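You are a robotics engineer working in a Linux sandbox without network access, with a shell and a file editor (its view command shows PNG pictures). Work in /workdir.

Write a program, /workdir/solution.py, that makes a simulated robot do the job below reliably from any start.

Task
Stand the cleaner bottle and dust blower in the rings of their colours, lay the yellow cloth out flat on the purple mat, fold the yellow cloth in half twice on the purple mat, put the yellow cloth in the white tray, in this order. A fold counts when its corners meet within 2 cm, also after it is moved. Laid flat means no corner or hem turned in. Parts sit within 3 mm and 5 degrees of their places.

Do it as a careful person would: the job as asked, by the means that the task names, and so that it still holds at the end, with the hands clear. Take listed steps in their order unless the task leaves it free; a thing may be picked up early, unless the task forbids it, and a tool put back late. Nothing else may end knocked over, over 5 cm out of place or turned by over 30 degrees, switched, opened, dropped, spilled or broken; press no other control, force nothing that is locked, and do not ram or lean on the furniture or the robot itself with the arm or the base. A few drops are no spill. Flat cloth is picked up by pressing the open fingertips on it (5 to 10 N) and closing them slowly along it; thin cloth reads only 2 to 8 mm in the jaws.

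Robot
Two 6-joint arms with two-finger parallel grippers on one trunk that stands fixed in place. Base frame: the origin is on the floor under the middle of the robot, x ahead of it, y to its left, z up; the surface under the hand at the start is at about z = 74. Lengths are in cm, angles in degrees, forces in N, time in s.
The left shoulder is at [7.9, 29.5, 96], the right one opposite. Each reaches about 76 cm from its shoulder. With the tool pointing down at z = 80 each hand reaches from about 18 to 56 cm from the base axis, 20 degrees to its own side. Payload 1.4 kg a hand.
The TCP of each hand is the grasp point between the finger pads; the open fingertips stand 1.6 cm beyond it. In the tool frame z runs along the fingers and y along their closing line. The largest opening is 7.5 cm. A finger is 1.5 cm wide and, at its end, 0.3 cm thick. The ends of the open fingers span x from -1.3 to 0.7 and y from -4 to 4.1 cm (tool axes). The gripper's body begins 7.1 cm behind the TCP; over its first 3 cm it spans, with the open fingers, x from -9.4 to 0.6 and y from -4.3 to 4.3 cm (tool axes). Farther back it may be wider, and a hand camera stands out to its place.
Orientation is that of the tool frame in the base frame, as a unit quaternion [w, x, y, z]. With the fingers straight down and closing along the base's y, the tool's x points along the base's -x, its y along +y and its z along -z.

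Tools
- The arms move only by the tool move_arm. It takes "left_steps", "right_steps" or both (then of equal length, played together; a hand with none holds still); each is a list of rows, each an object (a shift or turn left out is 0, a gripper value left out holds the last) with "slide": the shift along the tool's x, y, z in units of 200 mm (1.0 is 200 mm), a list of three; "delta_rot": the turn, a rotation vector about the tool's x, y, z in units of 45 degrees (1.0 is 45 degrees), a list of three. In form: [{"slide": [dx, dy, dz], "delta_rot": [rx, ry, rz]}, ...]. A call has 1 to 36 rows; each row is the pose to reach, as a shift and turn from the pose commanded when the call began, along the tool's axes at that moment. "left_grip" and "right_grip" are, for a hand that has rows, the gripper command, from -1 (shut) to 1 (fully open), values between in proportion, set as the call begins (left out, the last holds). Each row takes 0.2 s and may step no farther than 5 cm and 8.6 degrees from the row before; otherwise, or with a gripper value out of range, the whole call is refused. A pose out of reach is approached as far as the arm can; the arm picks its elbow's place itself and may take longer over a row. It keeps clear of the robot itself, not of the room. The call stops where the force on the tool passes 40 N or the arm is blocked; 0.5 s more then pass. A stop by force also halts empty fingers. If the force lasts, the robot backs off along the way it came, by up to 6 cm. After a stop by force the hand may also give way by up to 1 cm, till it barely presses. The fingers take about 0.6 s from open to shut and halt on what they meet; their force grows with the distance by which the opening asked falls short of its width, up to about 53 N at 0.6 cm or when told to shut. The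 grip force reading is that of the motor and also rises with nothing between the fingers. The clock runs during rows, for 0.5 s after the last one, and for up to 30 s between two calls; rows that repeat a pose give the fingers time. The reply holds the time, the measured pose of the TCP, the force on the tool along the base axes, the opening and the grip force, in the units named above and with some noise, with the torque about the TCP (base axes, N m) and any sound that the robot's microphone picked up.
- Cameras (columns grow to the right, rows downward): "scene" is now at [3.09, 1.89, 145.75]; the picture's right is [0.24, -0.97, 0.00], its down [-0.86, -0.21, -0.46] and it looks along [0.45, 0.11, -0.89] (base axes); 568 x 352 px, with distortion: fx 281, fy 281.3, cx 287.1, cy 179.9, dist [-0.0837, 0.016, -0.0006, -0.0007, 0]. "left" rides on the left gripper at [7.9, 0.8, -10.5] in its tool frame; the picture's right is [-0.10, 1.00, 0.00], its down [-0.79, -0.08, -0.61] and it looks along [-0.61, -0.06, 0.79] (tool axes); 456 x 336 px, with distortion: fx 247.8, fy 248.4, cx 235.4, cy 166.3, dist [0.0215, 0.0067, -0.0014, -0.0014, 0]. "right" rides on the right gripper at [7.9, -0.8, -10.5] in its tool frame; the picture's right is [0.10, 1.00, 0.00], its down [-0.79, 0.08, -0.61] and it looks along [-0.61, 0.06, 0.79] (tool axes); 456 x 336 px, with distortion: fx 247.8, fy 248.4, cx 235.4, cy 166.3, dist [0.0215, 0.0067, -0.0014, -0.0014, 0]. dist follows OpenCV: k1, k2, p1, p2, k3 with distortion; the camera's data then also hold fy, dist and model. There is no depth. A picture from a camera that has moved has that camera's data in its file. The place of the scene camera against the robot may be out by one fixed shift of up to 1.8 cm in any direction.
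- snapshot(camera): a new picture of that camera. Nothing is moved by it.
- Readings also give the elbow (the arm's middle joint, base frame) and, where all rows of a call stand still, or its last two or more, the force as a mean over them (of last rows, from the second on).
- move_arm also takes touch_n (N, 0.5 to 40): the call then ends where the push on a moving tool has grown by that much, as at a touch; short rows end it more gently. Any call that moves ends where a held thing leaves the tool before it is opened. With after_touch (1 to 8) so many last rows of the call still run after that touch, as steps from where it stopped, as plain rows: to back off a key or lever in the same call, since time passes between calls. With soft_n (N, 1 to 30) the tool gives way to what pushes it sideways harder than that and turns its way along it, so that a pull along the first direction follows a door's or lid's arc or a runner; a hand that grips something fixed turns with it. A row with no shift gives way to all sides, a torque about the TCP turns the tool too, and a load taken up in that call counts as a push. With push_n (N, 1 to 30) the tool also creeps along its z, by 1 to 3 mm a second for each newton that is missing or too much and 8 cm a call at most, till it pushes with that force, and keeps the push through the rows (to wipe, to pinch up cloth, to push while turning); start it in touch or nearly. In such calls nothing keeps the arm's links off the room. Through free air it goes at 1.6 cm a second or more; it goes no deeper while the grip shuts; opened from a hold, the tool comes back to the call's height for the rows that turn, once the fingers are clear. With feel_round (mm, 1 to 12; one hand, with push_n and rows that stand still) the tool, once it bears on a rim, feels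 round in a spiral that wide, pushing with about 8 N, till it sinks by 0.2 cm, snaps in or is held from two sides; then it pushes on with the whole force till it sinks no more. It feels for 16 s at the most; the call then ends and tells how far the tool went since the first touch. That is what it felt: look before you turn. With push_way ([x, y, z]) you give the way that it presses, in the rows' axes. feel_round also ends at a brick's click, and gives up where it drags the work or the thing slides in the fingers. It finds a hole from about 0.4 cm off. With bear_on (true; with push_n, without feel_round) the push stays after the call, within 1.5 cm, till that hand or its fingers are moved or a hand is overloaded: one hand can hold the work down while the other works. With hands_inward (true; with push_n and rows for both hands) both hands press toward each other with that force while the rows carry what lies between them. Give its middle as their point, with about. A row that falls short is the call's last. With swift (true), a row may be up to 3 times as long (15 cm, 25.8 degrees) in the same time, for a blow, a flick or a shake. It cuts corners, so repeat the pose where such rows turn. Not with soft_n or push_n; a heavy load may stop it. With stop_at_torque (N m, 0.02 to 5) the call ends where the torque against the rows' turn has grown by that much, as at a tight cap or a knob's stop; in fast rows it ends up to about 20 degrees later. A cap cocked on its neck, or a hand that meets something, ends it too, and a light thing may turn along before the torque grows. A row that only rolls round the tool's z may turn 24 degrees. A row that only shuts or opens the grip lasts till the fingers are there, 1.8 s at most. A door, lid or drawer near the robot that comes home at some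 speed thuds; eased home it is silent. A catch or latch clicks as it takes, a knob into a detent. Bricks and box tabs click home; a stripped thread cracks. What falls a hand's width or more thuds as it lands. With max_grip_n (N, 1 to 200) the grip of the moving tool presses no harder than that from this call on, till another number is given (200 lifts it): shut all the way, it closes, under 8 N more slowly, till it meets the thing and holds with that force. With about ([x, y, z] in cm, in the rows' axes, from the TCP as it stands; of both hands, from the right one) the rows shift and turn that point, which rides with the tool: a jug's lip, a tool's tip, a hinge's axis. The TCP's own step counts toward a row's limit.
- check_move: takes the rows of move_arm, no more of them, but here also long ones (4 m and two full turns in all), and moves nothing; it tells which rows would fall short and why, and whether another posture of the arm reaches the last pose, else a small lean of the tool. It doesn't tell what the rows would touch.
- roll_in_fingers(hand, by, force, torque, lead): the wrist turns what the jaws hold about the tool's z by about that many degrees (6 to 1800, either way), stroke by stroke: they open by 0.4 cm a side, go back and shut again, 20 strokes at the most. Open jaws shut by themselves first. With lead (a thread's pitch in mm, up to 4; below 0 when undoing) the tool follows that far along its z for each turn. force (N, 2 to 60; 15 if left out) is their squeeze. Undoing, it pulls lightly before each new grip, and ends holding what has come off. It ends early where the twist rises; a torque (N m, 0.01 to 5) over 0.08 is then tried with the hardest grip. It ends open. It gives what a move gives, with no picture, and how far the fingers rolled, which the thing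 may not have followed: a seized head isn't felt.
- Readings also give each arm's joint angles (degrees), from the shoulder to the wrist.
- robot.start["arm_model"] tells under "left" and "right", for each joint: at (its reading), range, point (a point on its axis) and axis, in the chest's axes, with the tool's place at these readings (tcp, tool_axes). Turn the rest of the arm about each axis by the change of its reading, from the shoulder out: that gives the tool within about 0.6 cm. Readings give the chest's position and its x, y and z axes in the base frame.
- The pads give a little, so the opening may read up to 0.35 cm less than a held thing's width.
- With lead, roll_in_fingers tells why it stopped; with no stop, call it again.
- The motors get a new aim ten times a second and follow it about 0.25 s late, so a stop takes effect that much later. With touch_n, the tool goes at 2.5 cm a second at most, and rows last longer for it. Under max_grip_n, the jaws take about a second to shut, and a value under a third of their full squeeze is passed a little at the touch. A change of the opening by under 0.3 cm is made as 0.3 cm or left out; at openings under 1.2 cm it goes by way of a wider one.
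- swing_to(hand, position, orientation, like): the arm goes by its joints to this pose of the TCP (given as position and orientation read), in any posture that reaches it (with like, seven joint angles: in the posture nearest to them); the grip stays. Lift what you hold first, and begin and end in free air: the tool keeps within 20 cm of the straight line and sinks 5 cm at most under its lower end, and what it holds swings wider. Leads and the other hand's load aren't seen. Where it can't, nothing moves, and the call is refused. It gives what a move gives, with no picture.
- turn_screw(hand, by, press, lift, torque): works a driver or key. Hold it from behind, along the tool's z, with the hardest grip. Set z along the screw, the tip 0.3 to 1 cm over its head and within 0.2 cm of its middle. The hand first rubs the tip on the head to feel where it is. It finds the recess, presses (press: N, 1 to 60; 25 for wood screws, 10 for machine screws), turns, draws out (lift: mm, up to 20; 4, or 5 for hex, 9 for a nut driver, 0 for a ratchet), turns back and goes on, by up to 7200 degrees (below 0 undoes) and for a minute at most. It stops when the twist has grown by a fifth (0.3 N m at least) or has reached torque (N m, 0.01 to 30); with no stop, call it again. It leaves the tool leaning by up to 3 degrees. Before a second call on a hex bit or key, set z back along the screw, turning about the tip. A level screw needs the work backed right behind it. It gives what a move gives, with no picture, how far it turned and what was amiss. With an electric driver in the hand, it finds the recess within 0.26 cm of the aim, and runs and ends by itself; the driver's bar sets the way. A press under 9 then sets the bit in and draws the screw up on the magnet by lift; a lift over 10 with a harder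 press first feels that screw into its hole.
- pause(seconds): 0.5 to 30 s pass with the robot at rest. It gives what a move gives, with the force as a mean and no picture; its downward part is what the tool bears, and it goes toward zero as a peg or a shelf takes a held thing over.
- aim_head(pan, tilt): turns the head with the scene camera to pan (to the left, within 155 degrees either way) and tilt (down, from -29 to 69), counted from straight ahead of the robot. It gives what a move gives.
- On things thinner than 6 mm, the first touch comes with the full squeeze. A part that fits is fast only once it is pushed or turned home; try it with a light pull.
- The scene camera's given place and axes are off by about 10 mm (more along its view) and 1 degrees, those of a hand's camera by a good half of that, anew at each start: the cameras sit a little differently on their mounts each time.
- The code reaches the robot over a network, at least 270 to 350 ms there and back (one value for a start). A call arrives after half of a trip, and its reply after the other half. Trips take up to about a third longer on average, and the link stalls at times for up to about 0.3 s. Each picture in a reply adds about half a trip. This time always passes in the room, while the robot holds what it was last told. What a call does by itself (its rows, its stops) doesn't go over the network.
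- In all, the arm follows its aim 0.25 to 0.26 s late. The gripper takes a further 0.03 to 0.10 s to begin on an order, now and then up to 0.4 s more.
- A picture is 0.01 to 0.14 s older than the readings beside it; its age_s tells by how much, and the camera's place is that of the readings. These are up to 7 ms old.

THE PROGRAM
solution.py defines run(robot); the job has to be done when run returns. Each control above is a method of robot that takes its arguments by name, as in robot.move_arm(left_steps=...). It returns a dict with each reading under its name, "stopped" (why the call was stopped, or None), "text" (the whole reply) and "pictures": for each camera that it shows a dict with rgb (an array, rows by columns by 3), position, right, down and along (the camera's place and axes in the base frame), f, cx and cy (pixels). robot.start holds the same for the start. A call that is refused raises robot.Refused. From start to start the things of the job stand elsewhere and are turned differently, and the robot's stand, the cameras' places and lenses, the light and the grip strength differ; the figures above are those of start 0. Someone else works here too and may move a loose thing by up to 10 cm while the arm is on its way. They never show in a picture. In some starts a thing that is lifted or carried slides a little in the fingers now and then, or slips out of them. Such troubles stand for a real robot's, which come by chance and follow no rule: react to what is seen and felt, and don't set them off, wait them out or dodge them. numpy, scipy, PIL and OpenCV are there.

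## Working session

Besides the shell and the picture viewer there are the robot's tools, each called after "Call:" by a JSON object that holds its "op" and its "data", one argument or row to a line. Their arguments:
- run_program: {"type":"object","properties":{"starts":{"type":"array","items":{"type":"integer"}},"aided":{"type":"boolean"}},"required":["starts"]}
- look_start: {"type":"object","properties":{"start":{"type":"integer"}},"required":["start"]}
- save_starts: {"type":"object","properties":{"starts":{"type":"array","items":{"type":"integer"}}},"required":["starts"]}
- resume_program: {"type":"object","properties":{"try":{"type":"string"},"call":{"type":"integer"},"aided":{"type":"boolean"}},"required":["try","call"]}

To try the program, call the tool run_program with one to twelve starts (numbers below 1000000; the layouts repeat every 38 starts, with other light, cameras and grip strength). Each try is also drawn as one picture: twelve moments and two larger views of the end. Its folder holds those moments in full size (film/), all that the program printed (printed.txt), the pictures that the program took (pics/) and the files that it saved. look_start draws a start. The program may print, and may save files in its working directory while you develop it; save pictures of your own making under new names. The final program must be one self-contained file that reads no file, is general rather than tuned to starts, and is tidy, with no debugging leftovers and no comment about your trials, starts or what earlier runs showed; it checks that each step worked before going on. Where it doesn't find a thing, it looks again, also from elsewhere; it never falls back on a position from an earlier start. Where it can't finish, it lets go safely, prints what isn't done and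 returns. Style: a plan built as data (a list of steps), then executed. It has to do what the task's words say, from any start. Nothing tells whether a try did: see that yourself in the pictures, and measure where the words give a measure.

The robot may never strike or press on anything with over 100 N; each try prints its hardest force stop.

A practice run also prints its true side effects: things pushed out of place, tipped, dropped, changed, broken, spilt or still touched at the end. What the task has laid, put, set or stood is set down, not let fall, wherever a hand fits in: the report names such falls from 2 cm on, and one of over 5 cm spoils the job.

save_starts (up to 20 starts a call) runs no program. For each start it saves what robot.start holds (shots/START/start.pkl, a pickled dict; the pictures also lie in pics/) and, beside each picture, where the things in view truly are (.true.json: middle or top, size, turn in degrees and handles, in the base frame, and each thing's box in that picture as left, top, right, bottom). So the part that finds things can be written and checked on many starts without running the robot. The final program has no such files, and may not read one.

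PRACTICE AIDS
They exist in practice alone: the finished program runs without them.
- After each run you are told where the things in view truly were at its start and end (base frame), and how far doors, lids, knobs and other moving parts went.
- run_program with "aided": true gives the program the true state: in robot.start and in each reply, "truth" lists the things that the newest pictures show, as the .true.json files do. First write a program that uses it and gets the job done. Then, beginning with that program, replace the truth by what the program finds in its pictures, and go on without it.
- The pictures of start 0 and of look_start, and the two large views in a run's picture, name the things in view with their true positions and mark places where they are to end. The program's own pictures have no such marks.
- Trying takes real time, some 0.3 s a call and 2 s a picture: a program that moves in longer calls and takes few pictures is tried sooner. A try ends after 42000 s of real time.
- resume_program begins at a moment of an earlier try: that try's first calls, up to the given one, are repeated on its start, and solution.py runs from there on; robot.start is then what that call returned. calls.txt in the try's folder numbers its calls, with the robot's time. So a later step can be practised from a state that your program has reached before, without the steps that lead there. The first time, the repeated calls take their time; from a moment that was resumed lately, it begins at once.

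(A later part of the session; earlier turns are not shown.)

```bash
cd /workdir && cat dev/hooks.py dev/x.py dev/e13.py dev/e14.py; cat /tmp/cl.py; cat dev/g.py dev/lib.py dev/top.py dev/p.py; cat /tmp/f.py
```

```text
import pickle, time, sys, os
TAGS = []; TAG = [None]; WORK = []
LOG = []
OUT = open('dbg.txt', 'w')
np.set_printoptions(suppress=True, linewidth=220, precision=2)
def dbg(*a): print('[%d]' % len(LOG), *a, file=OUT, flush=True)
_call = Rig.call
def _logged(self, name, **kw):
    t0 = time.time()
    r = _call(self, name, **kw)
    LOG.append((name, {k: (v if not k.endswith('_steps') else len(v)) for k, v in kw.items()}, {k: v for k, v in r.items() if k != 'text'}, time.time() - t0))
    if name == 'snapshot':
        f = sys._getframe(1); names = []
        while f and len(names) < 1:
            if f.f_code.co_name not in ('look', 'sheet', 'overview', 'g', 'call', '<lambda>'): names.append(f.f_code.co_name)
            f = f.f_back
        TAGS.append((TAG[0] or names[0], len(LOG))); TAG[0] = None
        c = next((t for t in r.get('truth', []) if 'cloth' in t['name']), None)
        if c and kw['camera'] == 'scene' and WORK and WORK[0].tray and WORK[1:]: dbg('  <%s>' % TAGS[-1][0], cloth_text(c))
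    for k, v in r.items():
        if 'out of reach' in k: dbg('   REACH', k[:10], v[:120])
    if r.get('stopped') and not (kw.get('touch_n') and 'as much as was asked' in r['stopped']): dbg('   STOPPED', r['stopped'][:150])
    return r
Rig.call = _logged
def truth(robot, key, top=False):
    for r in [l[2] for l in LOG[::-1]] + [robot.start]:
        for t in r.get('truth', []):
            if key in t['name'] and ('top' in t) == top: return t
def dump(robot, extra=None):
    pickle.dump(dict(start=robot.start, log=LOG, extra=extra), open('log.pkl', 'wb'))
def short(v):
    if isinstance(v, Shape): return v.name
    if isinstance(v, View): return '<%s>' % getattr(v, 'name', '')
    if isinstance(v, np.ndarray):
        if v.shape == (3, 3): return 'R(z=%s)' % v[:, 2].round(2)
        return str(v.round(2)) if v.size < 13 else '<%s>' % (v.shape,)
    if isinstance(v, (tuple, list)): return '(' + ', '.join(short(x) for x in v[:6]) + ')'
    if isinstance(v, dict): return '{' + ', '.join(f'{short(k)}: {short(x)}' for k, x in v.items()) + '}'
    if isinstance(v, (float, np.floating)): return '%.2f' % v
    return str(v)[:40]
def trace(cls, *names, args=False):
    for name in names:
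        def make(f, name):
            def g(self, *a, **k):
                t0 = time.process_time(); r = f(self, *a, **k)
                dbg(name, short(a) if args else '', '->', short(r), '(%.1fs)' % (time.process_time() - t0) if time.process_time() - t0 > 1 else ''); return r
            return g
        setattr(cls, name, make(getattr(cls, name), name))
def save_state(w, name):
    sv = w.survey
    pickle.dump(dict(state=sv.state, prior=sv.prior, mounts=sv.mounts, tray=w.tray, poses={t.name: p for t, p in w.poses.items()}, told={h: a.told for h, a in w.arms.items()},
                     start={k: v for k, v in w.rig.robot.start.items() if k in ('arm_model', 'chest position')}, call=len(LOG)), open(name + '.pkl', 'wb'))
    dbg('saved', name)
def load_state(robot, path):
    S = pickle.load(open('/workdir/runs/' + path + '.pkl', 'rb'))
    robot.start.update(S['start'])
    w = Worker(robot); sv = w.survey; sv.state, sv.prior, sv.mounts, w.tray = S['state'], S['prior'], S['mounts'], S['tray']
    for t in RINGS:
        if t.name in S['poses']: w.poses[t] = S['poses'][t.name]
    for h, a in w.arms.items(): a.offsets = sv.state[sv.PARTS[h]][:6]; a.told = S['told'][h]
    return w
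def now(): return next((l[2]['t'] for l in LOG[::-1] if 't' in l[2]), 0)
def own(C):
    w = WORK[0]; tm = truth(w.rig.robot, 'mat', True); C = np.array(C, float)
    return at(w.survey.from_mat((C[:, :2] - tm['top'][:2]) @ turn([0, 0, 45 * round(w.survey.mat_yaw / 45)])[:2, :2]), C[:, 2] - 74) if tm else C
def cloth_text(c):
    C = own(c['own_corners'])
    return 't=%.0f open %.2f top %.1f ' % (now(), c['lies_open'], c['top_z'] - 74) + ' '.join('(%.1f %.1f %.1f)' % tuple(p) for p in C) + ' sides ' + str(length(C - np.roll(C, -1, 0)).round(1))
def peek(tag, cam='scene'):
    TAG[0] = tag; return WORK[0].survey.look(cam)
def after(cls, name, f):
    old = getattr(cls, name)
    def g(self, *a, **k):
        r = old(self, *a, **k); f(self, r, *a, **k); return r
    setattr(cls, name, g)
def before(cls, name, f):
    old = getattr(cls, name)
    def g(self, *a, **k):
        f(self, *a, **k); return old(self, *a, **k)
    setattr(cls, name, g)
def start_number(): return int(os.getcwd().split('start')[-1])
def flat_text(self, sheet):
    f = sheet.four(self.survey.mat_yaw); P = sheet.points[f]
    return 'share %.3f' % sheet.share + ' sides %s diag %s' % (length(P - np.roll(P, -1, 0)).round(1), length(P[:2] - P[2:]).round(1)) + ' ang %s' % [round(sheet.corner(i)[2]) for i in f] + ' dev ' + ' '.join('%.1f/%.1f' % (sheet.side(a, b)[1].min(), sheet.side(a, b)[1].max()) for a, b in zip(f, f[1:] + f[:1]))
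def watch_margin(w, ways, **k):
    for h, way in ways.items():
        rows = in_steps([w.tips(h)], zip(way), 4, 20); m = [w.margin(h, [w.reaching(h, r[0])]) for r in rows]
        if min(m) < 0.3: dbg('   margin', h, '%.1f' % min(m), 'at', rows[int(np.argmin(m))][0][0])
before(Worker, 'sweep', watch_margin)
after(Draper, 'pinch', lambda s, r, hand, p, axes, *a, **k: dbg('pinched', hand, p, 'yaw %.0f lean %.0f' % (bearing(axes[:2, 1]) - 90, math.degrees(math.acos(-axes[2, 2]))), 'gap', s.arms[hand].gap, LOG[-1][2][hand + '_finger_force']))
after(Draper, 'press', lambda s, r, hand, p, *a, **k: dbg('pressed', hand, 'h %.2f' % s.height(hand), 'off', (s.arms[hand].pose[0] + TIP * s.arms[hand].pose[1][:, 2])[:2] - p[:2], s.arms[hand].force))
def resumed(robot, state):
    w = load_state(robot, state); WORK.extend([w, 1])
    for a in w.arms.values(): a.told = a.read; a.adrift = True
    d = Spreader(w); d.lay_out_bench()
    for h, a in w.arms.items():
        if a.gap < 1: d.held[h] = 4
    w.rig.move({h: a.goal for h, a in w.arms.items()})
    return w, d
def run_number(): return int(os.getcwd().split('/')[-1].split('_')[0])
def report(d, tag):
    w = d.worker; w.park(); TAG[0] = tag; sheet = Sheet(w.overview(), w.survey); dbg(tag, flat_text(d, sheet)); return sheet
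def close_corner(d, h, tip, inward):
    s = d.sheet(h); return s.points[s.extreme(-inward, tip)]
def slide(d, spots, shift, force=5, opening=2.0, lean=None, step=1.0):
    w = d.worker; way = bearing(shift)
    for h, p in spots.items():
        axes = facing(d.arms[h].bearing_to(p), 8 if lean is None else lean)
        w.travel(h, d.touching(p, axes, 5), opening=opening); d.press(h, p, axes, force)
    t0 = {h: w.tips(h)[0] for h in spots}
    w.rig.move({h: shifted(d.arms[h].goal, at(shift, 0)) for h in spots}, step=step, hold=1, **d.pressing(h, force))
    dbg('slid', {h: (w.tips(h)[0] - t0[h], d.arms[h].force) for h in spots})
    w.sweep({h: [shifted(w.tips(h), z * UP) for z in (1.5, 9)] for h in spots})
def corner_c(d, h, c, n, inward, depth, inset, opening, lean=5):
    "n: from the held hem into the cloth; inward: along the held hem"
    w = d.worker
    for k in range(3):
        axes = facing(bearing(inward), lean)
        w.travel(h, d.touching(c + depth * n + inset * inward, axes, 7), opening=opening, hold=1)
        c2 = close_corner(d, h, c, unit(n + inward)); dbg('close', c2 - c); c = c2
        try:
            d.pinch(h, c + depth * n + inset * inward, axes); peek('held', h); return inset
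        except Setback:
            dbg('empty', opening); peek('empty', h); d.held.pop(h); w.rig.grip([h], 4); opening += .8; depth += .4; inset += .3
    raise Setback('no pinch')
def approach(d, h, p, axes, opening, back=13):
    pos, _ = d.touching(p, axes, 0)
    if not d.worker.travel(h, (pos - back * axes[:, 2], axes), opening=opening, hold=1): raise Setback('approach')
def lean_for(d, h, p, yaw, prefer):
    o = [(min(d.worker.margin(h, [d.touching(p, facing(yaw, l), z) for z in (0, 6)]), 2) - .02 * abs(l - prefer), l) for l in range(-24, 46, 3)]
    return max(o)[1]
def hem_middle(d, h, a, b, height=.2):
    s = Sheet(d.survey.look(h), d.survey, height); u = unit(b - a); n = left_of(u)
    a2, b2 = s.points[s.extreme(unit(-u - n), a)], s.points[s.extreme(unit(u - n), b)]
    m = (a2 + b2) / 2; near = s.sure & (np.abs((s.points - m) @ u) < 2) & (np.abs((s.points - m) @ n) < 4)
    dbg('hem', h, a, b, 'close', a2 - a, b2 - b, 'len %.1f' % length(a2 - b2))
    return m + n * np.median((s.points[near] - m) @ n)
class Pair:
    def __init__(s, d, taut=.4):
        s.d = d; s.t = {h: d.worker.tips(h) for h in HANDS}; s.mid = np.mean([t[0][:2] for t in s.t.values()], 0)
        s.line = unit(s.t['left'][0][:2] - s.t['right'][0][:2]); s.span = d.apart() + taut
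    def go(s, stations, **k):
        ways = {h: [(at(xy + sg * (s.span + ds) / 2 * heading(bearing(s.line) + rot), s.d.worker.table + z), turn([0, 0, rot]) @ turn(at(s.line * tilt, 0)) @ s.t[h][1]) for xy, z, rot, tilt, ds in stations] for h, sg in SIGN.items()}
        s.d.carry(ways, **k)
def pinch_both(d, pts, axes, force):
    w = d.worker
    for h in pts: d.held[h] = d.arms[h].gap
    for z, st in ((2.2, 2), (.6, .8)): w.rig.move({h: d.touching(pts[h], axes[h], z) for h in pts}, step=st, exact=True)
    for _ in range(4):
        b = {h: d.height(h) for h in pts}
        w.rig.move({h: d.arms[h].goal for h in pts}, hold=3, **d.pressing('left', force))
        if all(b[h] - d.height(h) < .3 for h in pts): break
    dbg('pressed both', [(round(d.height(h), 2), w.tips(h)[0][:2] - pts[h], d.arms[h].force) for h in pts]); C0 = corners_now(d)
    w.rig.move({h: d.arms[h].goal for h in pts}, hold=7, opening=0, **d.pressing('left', force))
    dbg('closed', [d.arms[h].gap for h in pts], 'moved', ' '.join('(%.1f %.1f)' % tuple(v[:2]) for v in corners_now(d) - C0))
    d.carry({h: [(at(w.tips(h)[0], w.table + 1.5), axes[h])] for h in pts}, step=1)
def fold(d, hems, leans, inset, opening, sense, rot, end, force=6, tilt=25, height=.2, drag=24, lag=0, twist=0):
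    "sense: +1 lays away from the robot, -1 toward it"
    w = d.worker; axes = {}; pts = {}
    for h, (a, b) in hems.items():
        n = left_of(unit(b - a)); p = (a + b) / 2 + inset[h] * n; axes[h] = facing(bearing(n) + twist * SIGN[h], leans[h])
        approach(d, h, p, axes[h], opening, 14); pts[h] = hem_middle(d, h, a, b, height) + inset[h] * n
        dbg('slack', h, d.arms[h].slack(d.touching(p, axes[h], 0)))
    pinch_both(d, pts, axes, force); peek('held', 'left'); peek('held', 'right')
    pr = Pair(d); way = heading(bearing(pr.line) + rot - 90 * sense); t = tilt * sense
    start = end - drag * way
    pr.go([(pr.mid, 10, 0, 0, 0), ((pr.mid + start) / 2, 20, rot / 4, 0, 0), (start, 20, rot, 0, 0)], hold=3); peek('hang')
    pr.go([(start + way, 16, rot, t * .5, 0), (start + 14 * way, 4, rot, t, 0), (end - way, 1.8, rot, t, 0), (end, 1.0, rot, t, -.4)], step=2); peek('laid')
    w.rig.grip(HANDS, 2.2); d.held.clear()
    w.sweep({h: [shifted(w.tips(h), v) for v in (at(1.5 * way, .7), at(3 * way, 9))] for h in HANDS})
    return way
def smooth_release(d, way, far=6, force=5):
    w = d.worker; line = unit(w.tips('left')[0][:2] - w.tips('right')[0][:2])
    w.sweep({h: [(at(w.tips(h)[0], w.table + .3), w.tips(h)[1])] for h in HANDS}, step=.6, exact=True)
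    w.rig.move({h: d.arms[h].goal for h in HANDS}, hold=3, **d.pressing('left', force))
    w.rig.move({h: shifted(d.arms[h].goal, at(far * way + .5 * SIGN[h] * line, 0)) for h in HANDS}, step=.8, hold=1, opening=max(d.held.values()), **d.pressing('left', force)); d.held.clear()
    w.sweep({h: [shifted(w.tips(h), z * UP) for z in (1.5, 9)] for h in HANDS})
def corner_gaps(robot):
    C = np.array(truth(robot, 'cloth')['own_corners']); return [round(float(length(C[i] - C[j])), 1) for i in range(4) for j in range(i)]
def single(d, h, p, axes, opening, way, end, hang=20, drag=26, tilt=30, start=None):
    w = d.worker
    d.pinch(h, p, axes); peek('held', h)
    start = end - drag * way if start is None else start
    def tp(xy, z, t=0): return at(xy, w.table + z), turn(at(-left_of(way) * t, 0)) @ axes
    d.carry({h: [tp(p, 10), tp((p + start) / 2, hang), tp(start, hang)]}, hold=3); peek('hang'); peek('hang', 'right')
    d.carry({h: [tp(start + way, hang - 4, tilt / 2), tp(start + 15 * way, 4, tilt), tp(end - way, 2, tilt), tp(end, 1.2, tilt)]}, step=2); peek('laid', 'right')
    w.rig.grip([h], 3); d.held.clear()
    w.sweep({h: [shifted(w.tips(h), v) for v in (at(1.5 * way, .7), at(3 * way, 9))]})
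def watch_from(d, p, yaw, dist=30, lean=25, h='right'):
    axes = facing(yaw, lean); ray = axes @ np.array([-.4, 0, .92])
    cam = at(p, d.worker.table + 6) - dist * ray
    d.worker.travel(h, d.worker.reaching(h, (cam - axes @ np.array([7.9, 0, -12.1]), axes)), opening=7.5)
def closeup(d, tag, h='left'):
    sheet = Sheet(d.worker.overview(), d.survey); c = sheet.points.mean(0)
    yaw = d.arms[h].bearing_to(c); approach(d, h, c, facing(yaw, 5), 7.5, 15); peek(tag, h)
def corners_now(d):
    peek('c'); return np.array(truth(d.rig.robot, 'cloth')['own_corners'])
def probe(d, h, p, axes, opening, force, reopen=True, tag=''):
    w = d.worker; arm = d.arms[h]
    w.travel(h, d.touching(p, axes, 4), opening=opening, hold=1); C0 = corners_now(d)
    d.press(h, p, axes, force)
    w.rig.move({h: arm.goal}, hold=7, opening=0, **d.pressing(h, force)); g1 = arm.gap; C1 = corners_now(d)
    w.sweep({h: [shifted(w.tips(h), 2 * UP)]}, step=1); peek('probe', h)
    dbg('PROBE', tag, p, 'open', opening, 'force', force, 'gap', g1, arm.gap, LOG[-2][2][h + '_finger_force'], 'moved', ' '.join('(%.1f %.1f)' % tuple(v[:2]) for v in C1 - C0))
    if reopen:
        d.press(h, p, axes, force); w.rig.move({h: arm.goal}, hold=7, opening=opening, **d.pressing(h, force))
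        w.sweep({h: [shifted(w.tips(h), z * UP) for z in (1.5, 5)]})
        dbg('   net', ' '.join('(%.1f %.1f)' % tuple(v[:2]) for v in corners_now(d) - C0))
def exp_lay(robot, depth, inset, opening):
    w, d = resumed(robot, '018_start0/stood')
    d.release('right'); sheet = report(d, 'before')
    P = sheet.points[sheet.four(w.survey.mat_yaw)]; u = unit(P[3] - P[0]); n = -left_of(u)
    D = SIDE - sum(corner_c(d, h, c, n, s * u, depth, inset, opening) for h, c, s in (('left', P[3], -1), ('right', P[0], 1)))
    dbg('apart', d.apart(), D)
    def pair(st, **k): d.carry({h: [d.tips(h, x, s * sp / 2, z, -s * 90, 8) for x, z, sp in st] for h, s in SIGN.items()}, **k)
    pair([(45, 20, D - .5), (60, 39, D), (68, 39, D)], hold=4); peek('hang'); peek('hang', 'left'); peek('hang', 'right'); dbg('forces', [a.force for a in d.arms.values()])
    pair([(67, 34, D), (40, 6, D), (32, 2.5, D), (31, 2, D - .4)]); peek('laid', 'left'); peek('laid', 'right')
    d.release(*HANDS); peek('freed', 'left'); peek('freed', 'right')
    sheet = report(d, 'lay2'); save_state(w, 'lay2')
    P = sheet.points[sheet.four(w.survey.mat_yaw)]; u = unit(P[2] - P[1]); n = -left_of(u)
    slide(d, {'left': P[2] - 3 * u - 4 * n, 'right': P[1] + 3 * u - 4 * n}, 7 * n, lean=25); peek('slid', 'left'); peek('slid', 'right')
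    sheet = report(d, 'slid'); save_state(w, 'slid')
def fold_test(robot, opening, shift):
    w, d = resumed(robot, '015_start0/flat')
    sheet = report(d, 'before'); P = sheet.points[sheet.four(w.survey.mat_yaw)]
    for h, (a, b) in zip(HANDS, ((P[2], P[3]), (P[0], P[1]))):
        n = left_of(unit(b - a)); p = (a + b) / 2 + 1.3 * n
        axes = d.hover(h, p, n, 3.5, 15); peek('hem', h)
        d.pinch(h, p, axes)
    D = d.apart() + .5
    def pair(st, **k): d.carry({h: [d.tips(h, x, s * sp / 2, z, -s * 88, 10, s * t) for x, z, sp, t in st] for h, s in SIGN.items()}, **k)
    x0 = d.on_bench(p)[0]
    pair([(x0, 10, D, 0), (x0 + 4, 21, D, 10), (57, 20, D, 20)], hold=4); peek('hang1'); peek('hang1', 'left')
    pair([(55, 16, D, 30), (42, 4, D, 35), (34, 1.5, D, 40), (33, .8, D - .5, 40)], step=2)
    w.rig.grip(HANDS, 2.5); d.held.clear()
    w.sweep({h: [shifted(w.tips(h), v) for v in ([-2, 0, .5], [-4, 0, 9])] for h in HANDS}); peek('f1', 'left'); peek('f1', 'right')
    sheet = report(d, 'fold1'); save_state(w, 'fold1')
    P = sheet.points[sheet.four(w.survey.mat_yaw)]; c = P.mean(0); n = unit(P[1] + P[2] - P[0] - P[3])
    d.pinch('left', c + shift * n, d.hover('left', c + shift * n, n, opening)); peek('two', 'left')
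    x, y = d.on_bench(c + shift * n)
    d.carry({'left': [d.tips('left', x, y, 10, 0), d.tips('left', x, y - 3, 22, 0), d.tips('left', x, y - 13, 21, 0)]}, hold=3); peek('hang2')
    d.carry({'left': [d.tips('left', x, y - 12, 17, 0), d.tips('left', x, y + 2, 4, 0, 10, -30), d.tips('left', x, y + 9, 1, 0, 10, -40)]}, step=2)
    w.rig.grip(['left'], 3); d.held.clear()
    w.sweep({'left': [shifted(w.tips('left'), v) for v in ([0, 2, .5], [0, 4, 9])]}); peek('f2', 'left')
    report(d, 'fold2'); save_state(w, 'fold2')
def run(robot):
    dbg('t', robot.start['t'], os.getcwd(), time.time())
    try:
        if robot.start['right_finger_gap'] < 1: exp_lay(robot, 1.9, 1.2, 3.2)
        else: fold_test(robot, 7, 0)
    except (Trouble, Setback) as e:
        dbg('TROUBLE', e); peek('trouble')
    finally:
        dump(robot, TAGS); dbg('end', time.time())
def run(robot):
    try:
        w, d = resumed(robot, '018_start0/stood')
        smooth_release(d, heading(180))
        sheet = report(d, 'flat'); P = sheet.points[sheet.four(w.survey.mat_yaw)]
        way = fold(d, {'left': (P[2], P[3]), 'right': (P[0], P[1])}, {'left': 8, 'right': 8}, {'left': 1.3, 'right': 1.3}, 3.8, -1, 48, np.array([37, -3]))
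        sheet = report(d, 'fold1'); dbg('GAPS', corner_gaps(robot)); P = sheet.points[sheet.four(bearing(way) + 90)]
        fold(d, {'left': (P[2], P[3]), 'right': (P[0], P[1])}, {'left': 28, 'right': 28}, {'left': 2.3, 'right': 2.0}, 4.5, -1, 0, np.array([36, 12]), force=12, height=.4, twist=8)
        sheet = report(d, 'fold2'); dbg('GAPS', corner_gaps(robot)); closeup(d, 'packet')
    except (Trouble, Setback) as e:
        dbg('TROUBLE', e); peek('trouble')
    finally:
        dump(robot, TAGS)
exec(open('/workdir/dev/lib.py').read())
def balls(arm, pose, gap):
    J = arm.linkage.chain(arm.linkage.inverse(*pose))[0]
    f = FINGER_BALLS + [0, gap / 2, 0, 0]; b = np.vstack([f, f * [1, -1, 1, 1], HAND_BALLS])
    names = ['f%d' % i for i in range(5)] * 2 + ['body', 'body2', 'cam']
    out = [np.c_[pose[0] + b[:, :3] @ pose[1].T, b[:, 3]]]
    for nm, a, c, r, n in (('upper', J[0], J[1], 5, 6), ('fore', J[1], J[2], 4.5, 7), ('link', J[2], J[3], 4, 3)):
        out.append(np.c_[np.linspace(a, c, n), np.full(n, r)]); names += [nm + str(i) for i in range(n)]
    return np.vstack(out), names
rows = []
for run in sorted(glob.glob('/workdir/runs/0[12]*')):
    try: D = pickle.load(open(run + '/log.pkl', 'rb'))
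    except Exception: continue
    if 'arm_model' not in D['start']: continue
    arms = {h: Arm(h, D['start']) for h in HANDS}
    for i, (n, k, r, dt) in enumerate(D['log'], 1):
        if 'left_position' not in r: continue
        for a in arms.values(): a.take(r)
        (A, na), (B, nb) = [balls(a, a.read, a.gap) for a in arms.values()]
        d = length(A[:, None, :3] - B[None, :, :3]) - A[:, 3:] - B[:, 3]; u, v = np.unravel_index(d.argmin(), d.shape)
        bad = any('meet the other' in str(x) for x in r.values() if isinstance(x, str))
        if bad or d.min() < 4: print(run[-11:], i, 'REFUSED' if bad else 'ok', '%.1f' % d.min(), na[u], nb[v])
a = arms['left']; print(a.linkage.wrist, a.linkage.link, a.linkage.upper, a.linkage.fore, a.linkage.base, a.linkage.shoulder)
# usage: g.py run [xscale] [ccols] [substring filters]: montage of tagged pictures
import sys,pickle,numpy as np
sys.path.insert(0,'/workdir/dev')
from mont import mont
scale=.75; cols=4; runs=[]; filt=[]
for a in sys.argv[1:]:
    if a[0]=='x' and a[1] in '.0123': scale=float(a[1:])
    elif a[0]=='c' and a[1:].isdigit(): cols=int(a[1:])
    elif '_start' in a: runs.append(a)
    else: filt.append(a)
ims=[];labs=[]
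for run in runs:
    D=pickle.load(open(f'/workdir/runs/{run}/log.pkl','rb')); L=D['log']
    for tag,n in D['extra']:
        c=L[n-1][1]['camera']
        if filt and not any((f==tag+':'+c or f==tag or (f.endswith('*') and tag.startswith(f[:-1])) or f==':'+c) for f in filt): continue
        im=L[n-1][2]['pictures'][c]['rgb']
        ims.append(np.ascontiguousarray(np.array(__import__('cv2').resize(im[40:280,122:448],(456,336))) if c=='scene' else im[::-1,::-1])); labs.append(f'{run[9:]} {n} {tag}')
mont(ims,'/workdir/view/a.png',cols,scale,labs)
import sys,json,glob,os,pickle
sys.path.insert(0,'/workdir/dev')
for f in sorted(glob.glob('/workdir/src/*.py')): exec(compile(open(f).read(),f,'exec'))
from mont import mont
from PIL import Image
np.set_printoptions(suppress=True,linewidth=200,precision=2)
def start(s):
    d=pickle.load(open(f'/workdir/shots/{s}/start.pkl','rb')); T={}
    for c in ['scene','left','right']:
        for t in json.load(open(f'/workdir/shots/{s}/pics/000_{c}.true.json'))['things']:
            T[t['name'].split()[-1]+('_top' if 'top' in t else '')]=t
    return d,T
def loadpic(f):
    p=json.load(open(f[:-4]+'.json')); p['rgb']=np.array(Image.open(f).convert('RGB')); return p
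def loadrun(d): return pickle.load(open(f'/workdir/runs/{d}/log.pkl','rb'))
# usage: top.py run state n n ...: pictures laid onto the table plane (x up, y left), 5 cm ticks, true corners marked
exec(open('/workdir/dev/replay.py').read())
def top(w,v,box=(20,68,-24,28),k=9,z=.3):
    X,Y=np.meshgrid(np.arange(box[1],box[0],-1/k),np.arange(box[3],box[2],-1/k),indexing='ij')
    px=v.project(at(np.stack([X,Y],-1),w.table+z)).astype(np.float32)
    im=cv2.remap(v.rgb,px,None,cv2.INTER_CUBIC)
    P=lambda p:(int((box[3]-p[1])*k),int((box[1]-p[0])*k))
    for a in range(0,80,5):
        for b in range(-60,60,5): cv2.circle(im,P((a,b)),2 if a%10==0 and b%10==0 else 1,(255,255,255),-1)
    for a in range(0,80,10): cv2.putText(im,str(a),P((a,box[3])),0,.4,(255,255,255))
    for b in range(-60,60,10): cv2.putText(im,str(b),P((box[0]+.5,b)),0,.4,(255,255,255))
    if 'cloth' in v.truth and hasattr(w,'tm'):
        for c in v.truth['cloth']['own_corners']: cv2.circle(im,P(w.survey.from_mat((np.array(c[:2])-w.tm[:2])@turn([0,0,w.survey.mat_yaw if abs(w.survey.mat_yaw)>20 else 0])[:2,:2])),3,(255,0,0),1)
    return im,P
def find_tm(w):
    for l in w.log:
        for t in l[2].get('truth',[]):
            if 'mat' in t['name'] and 'top' in t: w.tm=np.array(t['top']); return
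if __name__=='__main__':
    w=replay(sys.argv[1],sys.argv[2] if '/' in sys.argv[2] else None); find_tm(w)
    ns=[int(a) for a in sys.argv[3:]]
    mont([top(w,view_at(w,n))[0] for n in ns],'/workdir/view/a.png',min(len(ns),4),1,[str(n) for n in ns])
# usage: p.py run idx idx ... (call numbers as in dbg.txt; nearest snapshot at or before)
import sys,pickle,numpy as np
sys.path.insert(0,'/workdir/dev')
from mont import mont
ims=[];labs=[]; scale=1; cols=4
for a in sys.argv[1:]:
    if a.startswith('x'): scale=float(a[1:]); continue
    if a.startswith('c'): cols=int(a[1:]); continue
    if '_' in a: run=a; L=pickle.load(open(f'/workdir/runs/{a}/log.pkl','rb'))['log']; continue
    i=int(a)-1
    while L[i][0]!='snapshot': i-=1
    c=L[i][1]['camera']; im=L[i][2]['pictures'][c]['rgb']
    ims.append(np.ascontiguousarray(im[:,56:512] if c=='scene' else im[::-1,::-1])); labs.append(f'{run} {i+1}')
mont(ims,'/workdir/view/a.png',cols,scale,labs)
exec(open('/workdir/dev/lib.py').read())
run,a,b=sys.argv[1],int(sys.argv[2]),int(sys.argv[3])
D=loadrun(run)
for i,(n,k,r,dt) in enumerate(D['log'][a-1:b],a):
    if n=='snapshot': continue
    print(i,{x:(np.round(y,2).tolist() if not isinstance(y,str) else y) for x,y in k.items() if x!='push_way'},'t %.1f'%r['t'],'L',r['left_finger_gap'],r['left_finger_force'],'R',r['right_finger_gap'],r['right_finger_force'],'zR %.2f'%r['right_position'][2],r['right_ft_force'],(r['stopped'] or '')[:40])
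```

```bash
cd /workdir && cat src/70_stand.py; cat dev/e12.py; cat dev/replay.py
```

```text
class Stander:
    """Stands the bottle and the blower in their rings."""

    def __init__(self, worker):
        self.worker = worker
        self.rig, self.survey, self.poses = worker.rig, worker.survey, worker.poses

    def on_bench(self, point):
        x, y = self.survey.to_mat(point)
        return abs(x) < MAT[0] / 2 + 1 and abs(y) < 56

    def ring_spot(self, thing):
        return self.worker.in_tray(RING_SPOTS[thing])

    def spot_in(self, view, thing):
        """Looks for a thing all over one picture and notes its pose."""
        RINGS[thing].blot(view, (self.ring_spot(thing), np.eye(3)), 1.0)
        score, pose = thing.find(view, self.worker.table, self.on_bench)
        if score < 0.18:
            return False
        standing = pose[1][2, 2] > 0.5
        self.poses[thing] = thing.fit(view, pose, [1, 1, 0.2, 0.5, 0.5, 0.5] if standing else [1, 1, 0.6, 6, 6, 10])[1]
        return True

    def locate(self, thing):
        """Finds the tray and both things; for the one wanted, with the hands' cameras too if need be."""
        worker = self.worker
        view = worker.overview()
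        if not worker.locate_tray(view) and not worker.tray:
            raise Trouble("the tray is not in sight")
        seen = {each: self.spot_in(view, each) for each in RINGS}
        if seen[thing]:
            return
        for hand, arm in worker.arms.items():
            for reach, twist in ((30, 0), (30, 50), (42, 85), (30, -50), (42, -85)):
                way = arm.bearing_to(self.survey.mat_middle)
                worker.travel(hand, (at(arm.linkage.base + reach * heading(way), worker.table + 22), facing(way + twist, 5)))
                if self.spot_in(self.survey.look(hand), thing):
                    return
            worker.park(hand)
        raise Trouble(f"the {thing.name} is not in sight")

    @staticmethod
    def way_in(grasp):
        """The far and the near pose on the way to a grasp, then the grasp."""
        return [shifted(grasp, grasp[1] @ back) for back in ([3.5, 0, -13], [2, 0, -4], [0, 0, 0])]

    @staticmethod
    def upright(hold, spot, yaw):
        """The tool's pose that stands a held thing on a spot."""
        axis = hold[1][:, 2]
        axes = facing(yaw, math.degrees(math.atan2(-axis[0], -axis[2])))
        axes = turn(np.degrees(np.cross(axes @ axis, UP))) @ axes
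        return spot - axes @ hold[0], axes

    def best_setting(self, hand, thing, hold, spot):
        """Merit and yaw of the best way to stand a held thing on a spot."""
        options = []
        for twist in range(-90, 91, 15):
            yaw = self.worker.arms[hand].bearing_to(spot) + twist
            pose = self.upright(hold, spot, yaw)
            margin = self.worker.margin(hand, self.way_in(pose) + [shifted(pose, 5 * UP)], thing)
            options.append((min(margin, 1.5) - 0.008 * abs(twist), yaw))
        return max(options)

    def grasps(self, hand, thing):
        """Ways to take a thing where it is, the best first: merit, the tool's pose and the hold that it gives."""
        base, frame = self.poses[thing]
        axis = frame[:, 2]
        point = base + axis * GRIP_LEVEL[thing]
        if axis[2] > 0.9:
            way = self.worker.arms[hand].bearing_to(point)
            styles = [(way + twist, lean, 0.008 * abs(twist) + 0.02 * abs(lean - 22))
                      for lean in (14, 22, 32, 44, 56, 64, 72) for twist in range(-90, 91, 15)]
        else:
            styles = [(bearing(axis) + twist, lean, 0) for twist in (0, 180) for lean in (-33, -22, -10, 10, 25, 35, 44)]
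        options = []
        for yaw, lean, cost in styles:
            grasp = point, facing(yaw, lean)
            margin = self.worker.margin(hand, self.way_in(grasp) + [shifted(grasp, 5 * UP)], thing)
            options.append((min(margin, 1.5) - cost, grasp, ((base - point) @ grasp[1], grasp[1].T @ frame)))
        return sorted(options, key=lambda option: -option[0])

    def free_spots(self, thing):
        """Places on the mat where a thing can be put down for a new grasp, those near its ring first."""
        spots = at(self.survey.from_mat(grid(18, 6) - [4, 0]), self.worker.table)
        spots = spots[self.worker.free_space(spots + 3 * UP, thing) > 8]
        return spots[np.argsort(length(spots - self.ring_spot(thing)))][::2]

    def plan(self, thing):
        """Hand, grasp and the spot to stand the thing on: None for its ring, if one grasp allows that."""
        options = {}
        for hand in HANDS:
            for merit, grasp, hold in self.grasps(hand, thing):
                if merit > -1.3:
                    options.setdefault((hand, round(math.atan2(hold[1][0, 2], hold[1][2, 2]), 1)), (merit, grasp, hold))
        standing = self.poses[thing][1][2, 2] > 0.9
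        for spot in [None] * int(standing) + list(self.free_spots(thing)):
            plans = []
            for (hand, _), (merit, grasp, hold) in options.items():
                setting = self.best_setting(hand, thing, hold, self.ring_spot(thing) if spot is None else spot)[0]
                if setting > -0.3:
                    plans.append((merit + setting, hand, grasp, spot))
            if plans:
                return max(plans, key=lambda plan: plan[0])[1:]
        return None

    def lay_anew(self, thing):
        """Lays a fallen thing down where a hand can take it so as to stand it up."""
        merit, grasp, hand = max(((*self.grasps(hand, thing)[0][:2], hand) for hand in HANDS), key=lambda option: option[0])
        if merit < -1.3:
            raise Trouble(f"no hand gets at the {thing.name}")
        hold = self.pick(hand, thing, grasp)
        if hold is None:
            return
        for spot in self.free_spots(thing)[::-1]:
            for twist in (80, -80, 120, -120, 40, -40, 0):
                pose = spot + thing.radius * UP, turn([0, 0, twist]) @ grasp[1]
                if self.worker.margin(hand, self.way_in(pose), load=(thing, hold)) > 1:
                    self.poses[thing] = pose[0] + pose[1] @ hold[0], pose[1] @ hold[1]
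                    if self.plan(thing):
                        self.worker.travel(hand, shifted(pose, 4 * UP), (thing, hold), step=2.5)
                        self.rig.move({hand: shifted(pose, -0.3 * UP)}, step=0.5, touch_n=7)
                        return self.let_go(hand)
        self.rig.move({hand: grasp}, step=0.5, touch_n=7)
        self.let_go(hand)
        raise Trouble(f"the {thing.name} cannot be stood up")

    def pick(self, hand, thing, grasp):
        """Goes to a thing, looking again on the way, and grips it; gives the hold, or None if that failed."""
        worker, arm = self.worker, self.worker.arms[hand]
        if not worker.travel(hand, self.way_in(grasp)[0], opening=JAWS, hold=1):
            return None
        standing = self.poses[thing][1][2, 2] > 0.9
        spread = [1, 1, 0.25, 1, 1, 1] if standing else [1, 1, 0.6, 6, 6, 10]
        for stage in (1, 2, 3):
            view = self.survey.look(hand)
            score, pose = thing.search(view, self.poses[thing], 3 if stage == 1 else 0.9, 0.3)
            share, pose = thing.fit(view, pose, spread)
            point = pose[0] + pose[1][:, 2] * GRIP_LEVEL[thing]
            if score < 0.2 or share < 0.4 or length(point - grasp[0]) > (4, 1.5, 1)[stage - 1]:
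                self.rig.move({hand: self.way_in(grasp)[0]})
                return None
            self.poses[thing] = pose
            twist = 0 if standing else wrap(bearing(pose[1][:, 2]) - bearing(grasp[1][:, 1]) - 90, 180)
            grasp = point, turn([0, 0, twist]) @ grasp[1]
            if not self.rig.move({hand: self.way_in(grasp)[min(stage, 2)]}, step=2, hold=1, exact=stage > 1):
                self.rig.move({hand: self.way_in(grasp)[0]})
                return None
        position, axes = arm.pose
        hold = (pose[0] - position) @ axes * [1, 0, 1], axes.T @ pose[1]
        self.rig.grip([hand], 0, max_grip_n=20)
        self.rig.grip([hand], 0)
        if not (self.holding(hand) and self.rig.move({hand: shifted(arm.goal, 5 * UP)}, step=1.5)):
            self.let_go(hand)
            return None
        return hold

    def holding(self, hand):
        return 2.5 < self.worker.arms[hand].gap < 5.4

    def let_go(self, hand):
        self.rig.grip([hand], JAWS)
        self.rig.move({hand: self.way_in(self.worker.arms[hand].goal)[1::-1]}, step=2, hold=1)

    def see_hold(self, hand, view, thing, hold):
        """The hold as a picture shows it; the thing may have slid or turned between the fingers."""
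        position, axes = self.worker.arms[hand].pose
        guesses = []
        for pitch in range(-40, 41, 8):
            change = axes @ turn([0, pitch, 0])
            pose, slides = (position + change @ hold[0], change @ hold[1]), np.arange(-1, 4.1, 0.5)
            scores = thing.likeness(view, pose, -slides[:, None] * pose[1][:, 2])
            guesses += [(score * (1 if pitch or slide else 1.3) - 0.002 * abs(pitch), shifted(pose, -slide * pose[1][:, 2]))
                        for score, slide in zip(scores, slides)]
        fits = []
        for favour, pose in ((0.1, self.held_pose(hand, hold)), (0, max(guesses, key=lambda guess: guess[0])[1])):
            along = np.c_[np.cross(axes[:, 1], pose[1][:, 2]), axes[:, 1], pose[1][:, 2]]
            share, pose = thing.fit(view, pose, [0.1, 0.15, 0.4, 1.5, 3, 1], along, SQUEEZED[thing])
            fits.append((share + favour, share, pose))
        _, share, pose = max(fits, key=lambda fit: fit[0])
        return ((pose[0] - position) @ axes, axes.T @ pose[1]) if share > 0.25 else hold

    def held_pose(self, hand, hold):
        position, axes = self.worker.arms[hand].pose
        return position + axes @ hold[0], axes @ hold[1]

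    def lower(self, hand, hold, spot, yaw):
        """Lowers the held thing till it bears on something; gives how high its foot is then over the spot."""
        for touch in (5, 7, 8, 9):
            before = self.held_pose(hand, hold)[0][2]
            self.rig.move({hand: self.upright(hold, spot - 0.9 * UP, yaw)}, step=0.4, exact=touch == 5, touch_n=touch)
            height = self.held_pose(hand, hold)[0][2]
            if (touch > 5 and before - height < 0.25) or height < spot[2] + 0.3 or not self.holding(hand):
                break
        return height - spot[2]

    def set_down(self, hand, thing, hold, spot):
        """Stands the held thing on the mat."""
        yaw = self.best_setting(hand, thing, hold, spot)[1]
        lift = max(0, self.worker.table + 14 - self.worker.arms[hand].goal[0][2])
        self.worker.travel(hand, shifted(self.worker.arms[hand].goal, lift * UP), (thing, hold), step=2.5)
        for height in (5, 1.5):
            if self.holding(hand):
                self.worker.travel(hand, self.upright(hold, spot + height * UP, yaw), (thing, hold), step=2.5, hold=1)
                hold = self.see_hold(hand, self.survey.look(hand), thing, hold)
        if self.holding(hand):
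            self.lower(hand, hold, spot, yaw)
        self.let_go(hand)

    def beside_ring(self, hand, thing, hold, yaw):
        """A pose with the held thing next to its ring, from which the camera sees all of the ring."""
        spot, options = self.ring_spot(thing), []
        for dip in (0, 15, 30, 45):
            for back in (2.5, 6, 10, 14):
                for side in (-6, 6):
                    shift = at(side * heading(yaw + 90) - back * heading(yaw), max(RINGS[thing].height, 2.6) + 1.8)
                    position, axes = self.upright(hold, spot + shift, yaw)
                    pose = position, axes @ turn([0, dip, 0])
                    x, _, z = (spot - position) @ pose[1] - HAND_BALLS[2, :3]
                    margin = self.worker.margin(hand, [pose], load=(thing, hold))
                    options.append((min(margin, 1) + min(-x / z - 0.27, 0) * 10 - 0.01 * dip - 0.03 * back, pose))
        return max(options, key=lambda option: option[0])[1]

    def see_ring(self, hand, thing, hold):
        """The hold and the ring's place from one picture; the latter is None if the ring is not there."""
        view = self.survey.look(hand)
        hold = self.see_hold(hand, view, thing, hold)
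        ring, held = RINGS[thing], self.held_pose(hand, hold)
        thing.blot(view, held)
        score, pose = ring.search(view, (self.ring_spot(thing), np.eye(3)), 3, 0.3)
        fits = [ring.fit(view, shifted(pose, shift * view.axes[:, 1] * [1, 1, 0]), [1, 1, 0.25, 0.3, 0.3, 0.3], cover=(thing, held))
                for shift in (0, -0.5, 0.5)]
        share, pose = max(fits, key=lambda fit: fit[0])
        return hold, pose[0] if share > 0.6 and score > 0.4 else None

    def line_up(self, hand, thing, hold, spot, yaw):
        """The ring's place, corrected sideways by a picture with the held thing over it."""
        view, held, along = self.survey.look(hand), self.held_pose(hand, hold), turn([0, 0, yaw])
        share, pose = RINGS[thing].fit(view, (spot, np.eye(3)), [0.03, 0.3, 0.03, 0.1, 0.1, 0.1], along, cover=(thing, held))
        return pose[0] if share > 0.4 else spot

    def insert(self, hand, thing, hold):
        """Carries the held thing to its ring and lowers it in; gives whether it stands there, and the hold."""
        worker, rim = self.worker, RINGS[thing].height
        for nudge in [(0, 0), (0, 0), (0.4, 0), (-0.4, 0), (0, 0.4), (0, -0.4), (0.75, 0), (-0.75, 0)]:
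            yaw = self.best_setting(hand, thing, hold, self.ring_spot(thing))[1]
            worker.travel(hand, self.beside_ring(hand, thing, hold, yaw), (thing, hold), step=2.5, hold=1)
            if not self.holding(hand):
                break
            hold, spot = self.see_ring(hand, thing, hold)
            if spot is None:
                worker.locate_tray(self.survey.look("scene"))
                continue
            merit, yaw = self.best_setting(hand, thing, hold, spot)
            if merit < -0.7:
                break
            self.rig.move({hand: self.upright(hold, spot + (rim + 2.2) * UP, yaw)}, step=1.5, exact=True)
            self.rig.move({hand: self.upright(hold, spot + (rim + 1.4) * UP, yaw)}, step=0.5, hold=1, exact=True)
            spot = self.line_up(hand, thing, hold, spot, yaw) + turn([0, 0, yaw]) @ at(nudge, 0)
            self.rig.move({hand: self.upright(hold, spot + (rim + 0.6) * UP, yaw)}, step=0.5, hold=1, exact=True)
            if self.holding(hand) and self.lower(hand, hold, spot, yaw) < 0.7 and self.holding(hand):
                self.poses[thing] = spot, np.eye(3)
                return True, hold
            if not self.holding(hand):
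                break
            clear = spot[2] + rim + 2 - self.held_pose(hand, hold)[0][2]
            self.rig.move({hand: shifted(worker.arms[hand].goal, max(clear, 1.5) * UP)}, step=1)
        return False, hold

    def stands(self, view, thing, spot, leeway):
        """Whether a picture shows the thing upright on a spot."""
        score, pose = thing.search(view, (spot, np.eye(3)), 2.4, 0.3)
        pose = thing.fit(view, pose, [1, 1, 0.2, 0.5, 0.5, 0.5], cover=(RINGS[thing], (spot, np.eye(3))))[1]
        return score > 0.18 and length(pose[0][:2] - spot[:2]) < leeway

    def stand(self, thing):
        for _ in range(10):
            self.locate(thing)
            plan = self.plan(thing)
            if plan is None:
                self.lay_anew(thing)
                continue
            hand, grasp, spot = plan
            hold = self.pick(hand, thing, grasp)
            if hold is None:
                continue
            seated, hold = self.insert(hand, thing, hold) if spot is None else (False, hold)
            if seated:
                self.let_go(hand)
                spot = self.poses[thing][0]
                if self.stands(self.survey.look(hand), thing, spot, 1.0) or self.stands(self.worker.overview(), thing, spot, 1.0):
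                    return
            elif self.holding(hand):
                spots = self.free_spots(thing) if spot is None else [spot]
                self.set_down(hand, thing, hold, max(spots, key=lambda s: min(self.best_setting(hand, thing, hold, s)[0], 1)))
            else:
                self.let_go(hand)
        raise Trouble(f"the {thing.name} does not stand in its ring")
trace(Stander, 'pick', 'insert', 'stands', 'set_down', 'lay_anew')
after(Draper, 'pinch', lambda s, r, hand, p, axes: dbg('pinched', hand, p, 'yaw %.0f lean %.0f' % (bearing(axes[:2, 1]) - 90, math.degrees(math.acos(-axes[2, 2]))), 'gap', s.arms[hand].gap, LOG[-1][2][hand + '_finger_force']))
after(Spreader, 'is_flat', lambda s, r, sheet: dbg('flat?', r, flat_text(s, sheet)))
before(Spreader, 'setback', lambda s, e: (dbg('SETBACK', e, [a.gap for a in s.arms.values()]), peek('setback')))
for n in ('open_out', 'lay_again', 'trail'): before(Spreader, n, lambda s, *a, n=n: dbg('--', n, short(a[1:])))
def fold_test(d, w):
    sheet = Sheet(w.overview(), w.survey); P = sheet.points[sheet.four(w.survey.mat_yaw)]
    for h, (a, b) in zip(HANDS, ((P[2], P[3]), (P[0], P[1]))):
        n = left_of(unit(b - a)); p = (a + b) / 2 + 1.5 * n
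        axes = d.hover(h, p, n, 3.5, 15); s = d.sheet(h); u = unit(b - a)
        try:
            a2, b2 = s.points[s.extreme(unit(-u - n), a)], s.points[s.extreme(unit(u - n), b)]; dbg('hem', h, a, b, 'close', a2 - a, b2 - b)
            m = (a2 + b2) / 2; near = s.sure & (np.abs((s.points - m) @ u) < 2) & (np.abs((s.points - m) @ n) < 4)
            p = m + n * (np.median((s.points[near] - m) @ n) + 1.5)
        except Setback as e: dbg('no close look', e)
        d.pinch(h, p, axes)
    D = d.apart() + .5
    def pair(st, **k): d.carry({h: [d.tips(h, x, s * sp / 2, z, -s * 88, 10, s * t) for x, z, sp, t in st] for h, s in SIGN.items()}, **k)
    x0 = d.on_bench(p)[0]
    pair([(x0, 10, D, 0), (x0 + 4, 21, D, 10), (57, 20, D, 20)], hold=4); peek('hang1')
    pair([(55, 16, D, 30), (42, 4, D, 35), (34, 1.5, D, 40), (33, .8, D - .5, 40)], step=2)
    w.rig.grip(HANDS, 2.5); d.held.clear()
    w.sweep({h: [shifted(w.tips(h), v) for v in ([-2, 0, .5], [-4, 0, 9])] for h in HANDS}); peek('f1', 'left'); peek('f1', 'right')
    TAG[0] = 'fold1'; sheet = Sheet(w.overview(), w.survey); dbg('fold1', flat_text(d, sheet)); save_state(w, 'fold1')
    P = sheet.points[sheet.four(w.survey.mat_yaw)]; c = P.mean(0); n = unit(P[1] + P[2] - P[0] - P[3])
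    v = start_number() % 3; opening, shift = [(7, 0), (5, 0), (7, 3)][v]; dbg('variant', opening, shift)
    d.pinch('left', c + shift * n, d.hover('left', c + shift * n, n, opening)); peek('two', 'left')
    x, y = d.on_bench(c + shift * n)
    d.carry({'left': [d.tips('left', x, y, 10, 0), d.tips('left', x, y - 3, 22, 0), d.tips('left', x, y - 13, 21, 0)]}, hold=3); peek('hang2')
    d.carry({'left': [d.tips('left', x, y - 12, 17, 0), d.tips('left', x, y + 2, 4, 0, 10, -30), d.tips('left', x, y + 9, 1, 0, 10, -40)]}, step=2)
    w.rig.grip(['left'], 3); d.held.clear()
    w.sweep({'left': [shifted(w.tips('left'), v) for v in ([0, 2, .5], [0, 4, 9])]}); peek('f2', 'left')
    TAG[0] = 'fold2'; sheet = Sheet(w.overview(), w.survey); dbg('fold2', flat_text(d, sheet)); save_state(w, 'fold2')
def run(robot):
    w = Worker(robot); st = Stander(w); WORK.append(w)
    try:
        w.calibrate()
        dbg('mat', w.survey.state[33:37])
        for thing in (BOTTLE, BLOWER):
            st.stand(thing); dbg('DONE', thing.name, now())
        w.park(); save_state(w, 'stood'); WORK.append(1)
        d = Spreader(w); d.spread(); save_state(w, 'flat')
        fold_test(d, w)
    except (Trouble, Setback) as e:
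        print('Trouble', e); dbg('TROUBLE', e); peek('trouble')
    finally:
        dump(robot, TAGS)
exec(open('/workdir/dev/lib.py').read())
class Fake:
    def __init__(s,D): s.start=D['start']; s.log=D['log']; s.i=0
    def __getattr__(s,name):
        def f(**kw):
            n,k,r,dt=s.log[s.i]; s.i+=1
            assert n==name,(n,name,s.i); return r
        return f
def replay(run,state=None):
    D=loadrun(run); f=Fake(D)
    if state:
        S=pickle.load(open(f'/workdir/runs/{state}.pkl','rb')); f.start.update(S['start'])
        w=Worker(f); sv=w.survey; sv.state,sv.prior,sv.mounts,w.tray=S['state'],S['prior'],S['mounts'],S['tray']
        for h,a in w.arms.items(): a.offsets=sv.state[sv.PARTS[h]][:6]
    else:
        w=Worker(f); w.calibrate()
    w.log=D['log']; w.extra=D['extra']; return w
def view_at(w,n):
    "view of the snapshot at or before call n (1-based)"
    i=n-1
    while w.log[i][0]!='snapshot': i-=1
    j=i
    while j>=0 and 'left_position' not in w.log[j][2]: j-=1
    for a in w.arms.values(): a.take(w.log[j][2] if j>=0 else w.rig.robot.start)
    c=w.log[i][1]['camera']; v=w.survey.view(c,w.log[i][2]['pictures'][c]); v.truth={t['name'].split()[-1]+('_top' if 'top' in t else ''):t for t in w.log[i][2].get('truth',[])}; v.n=i+1
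    return v
```

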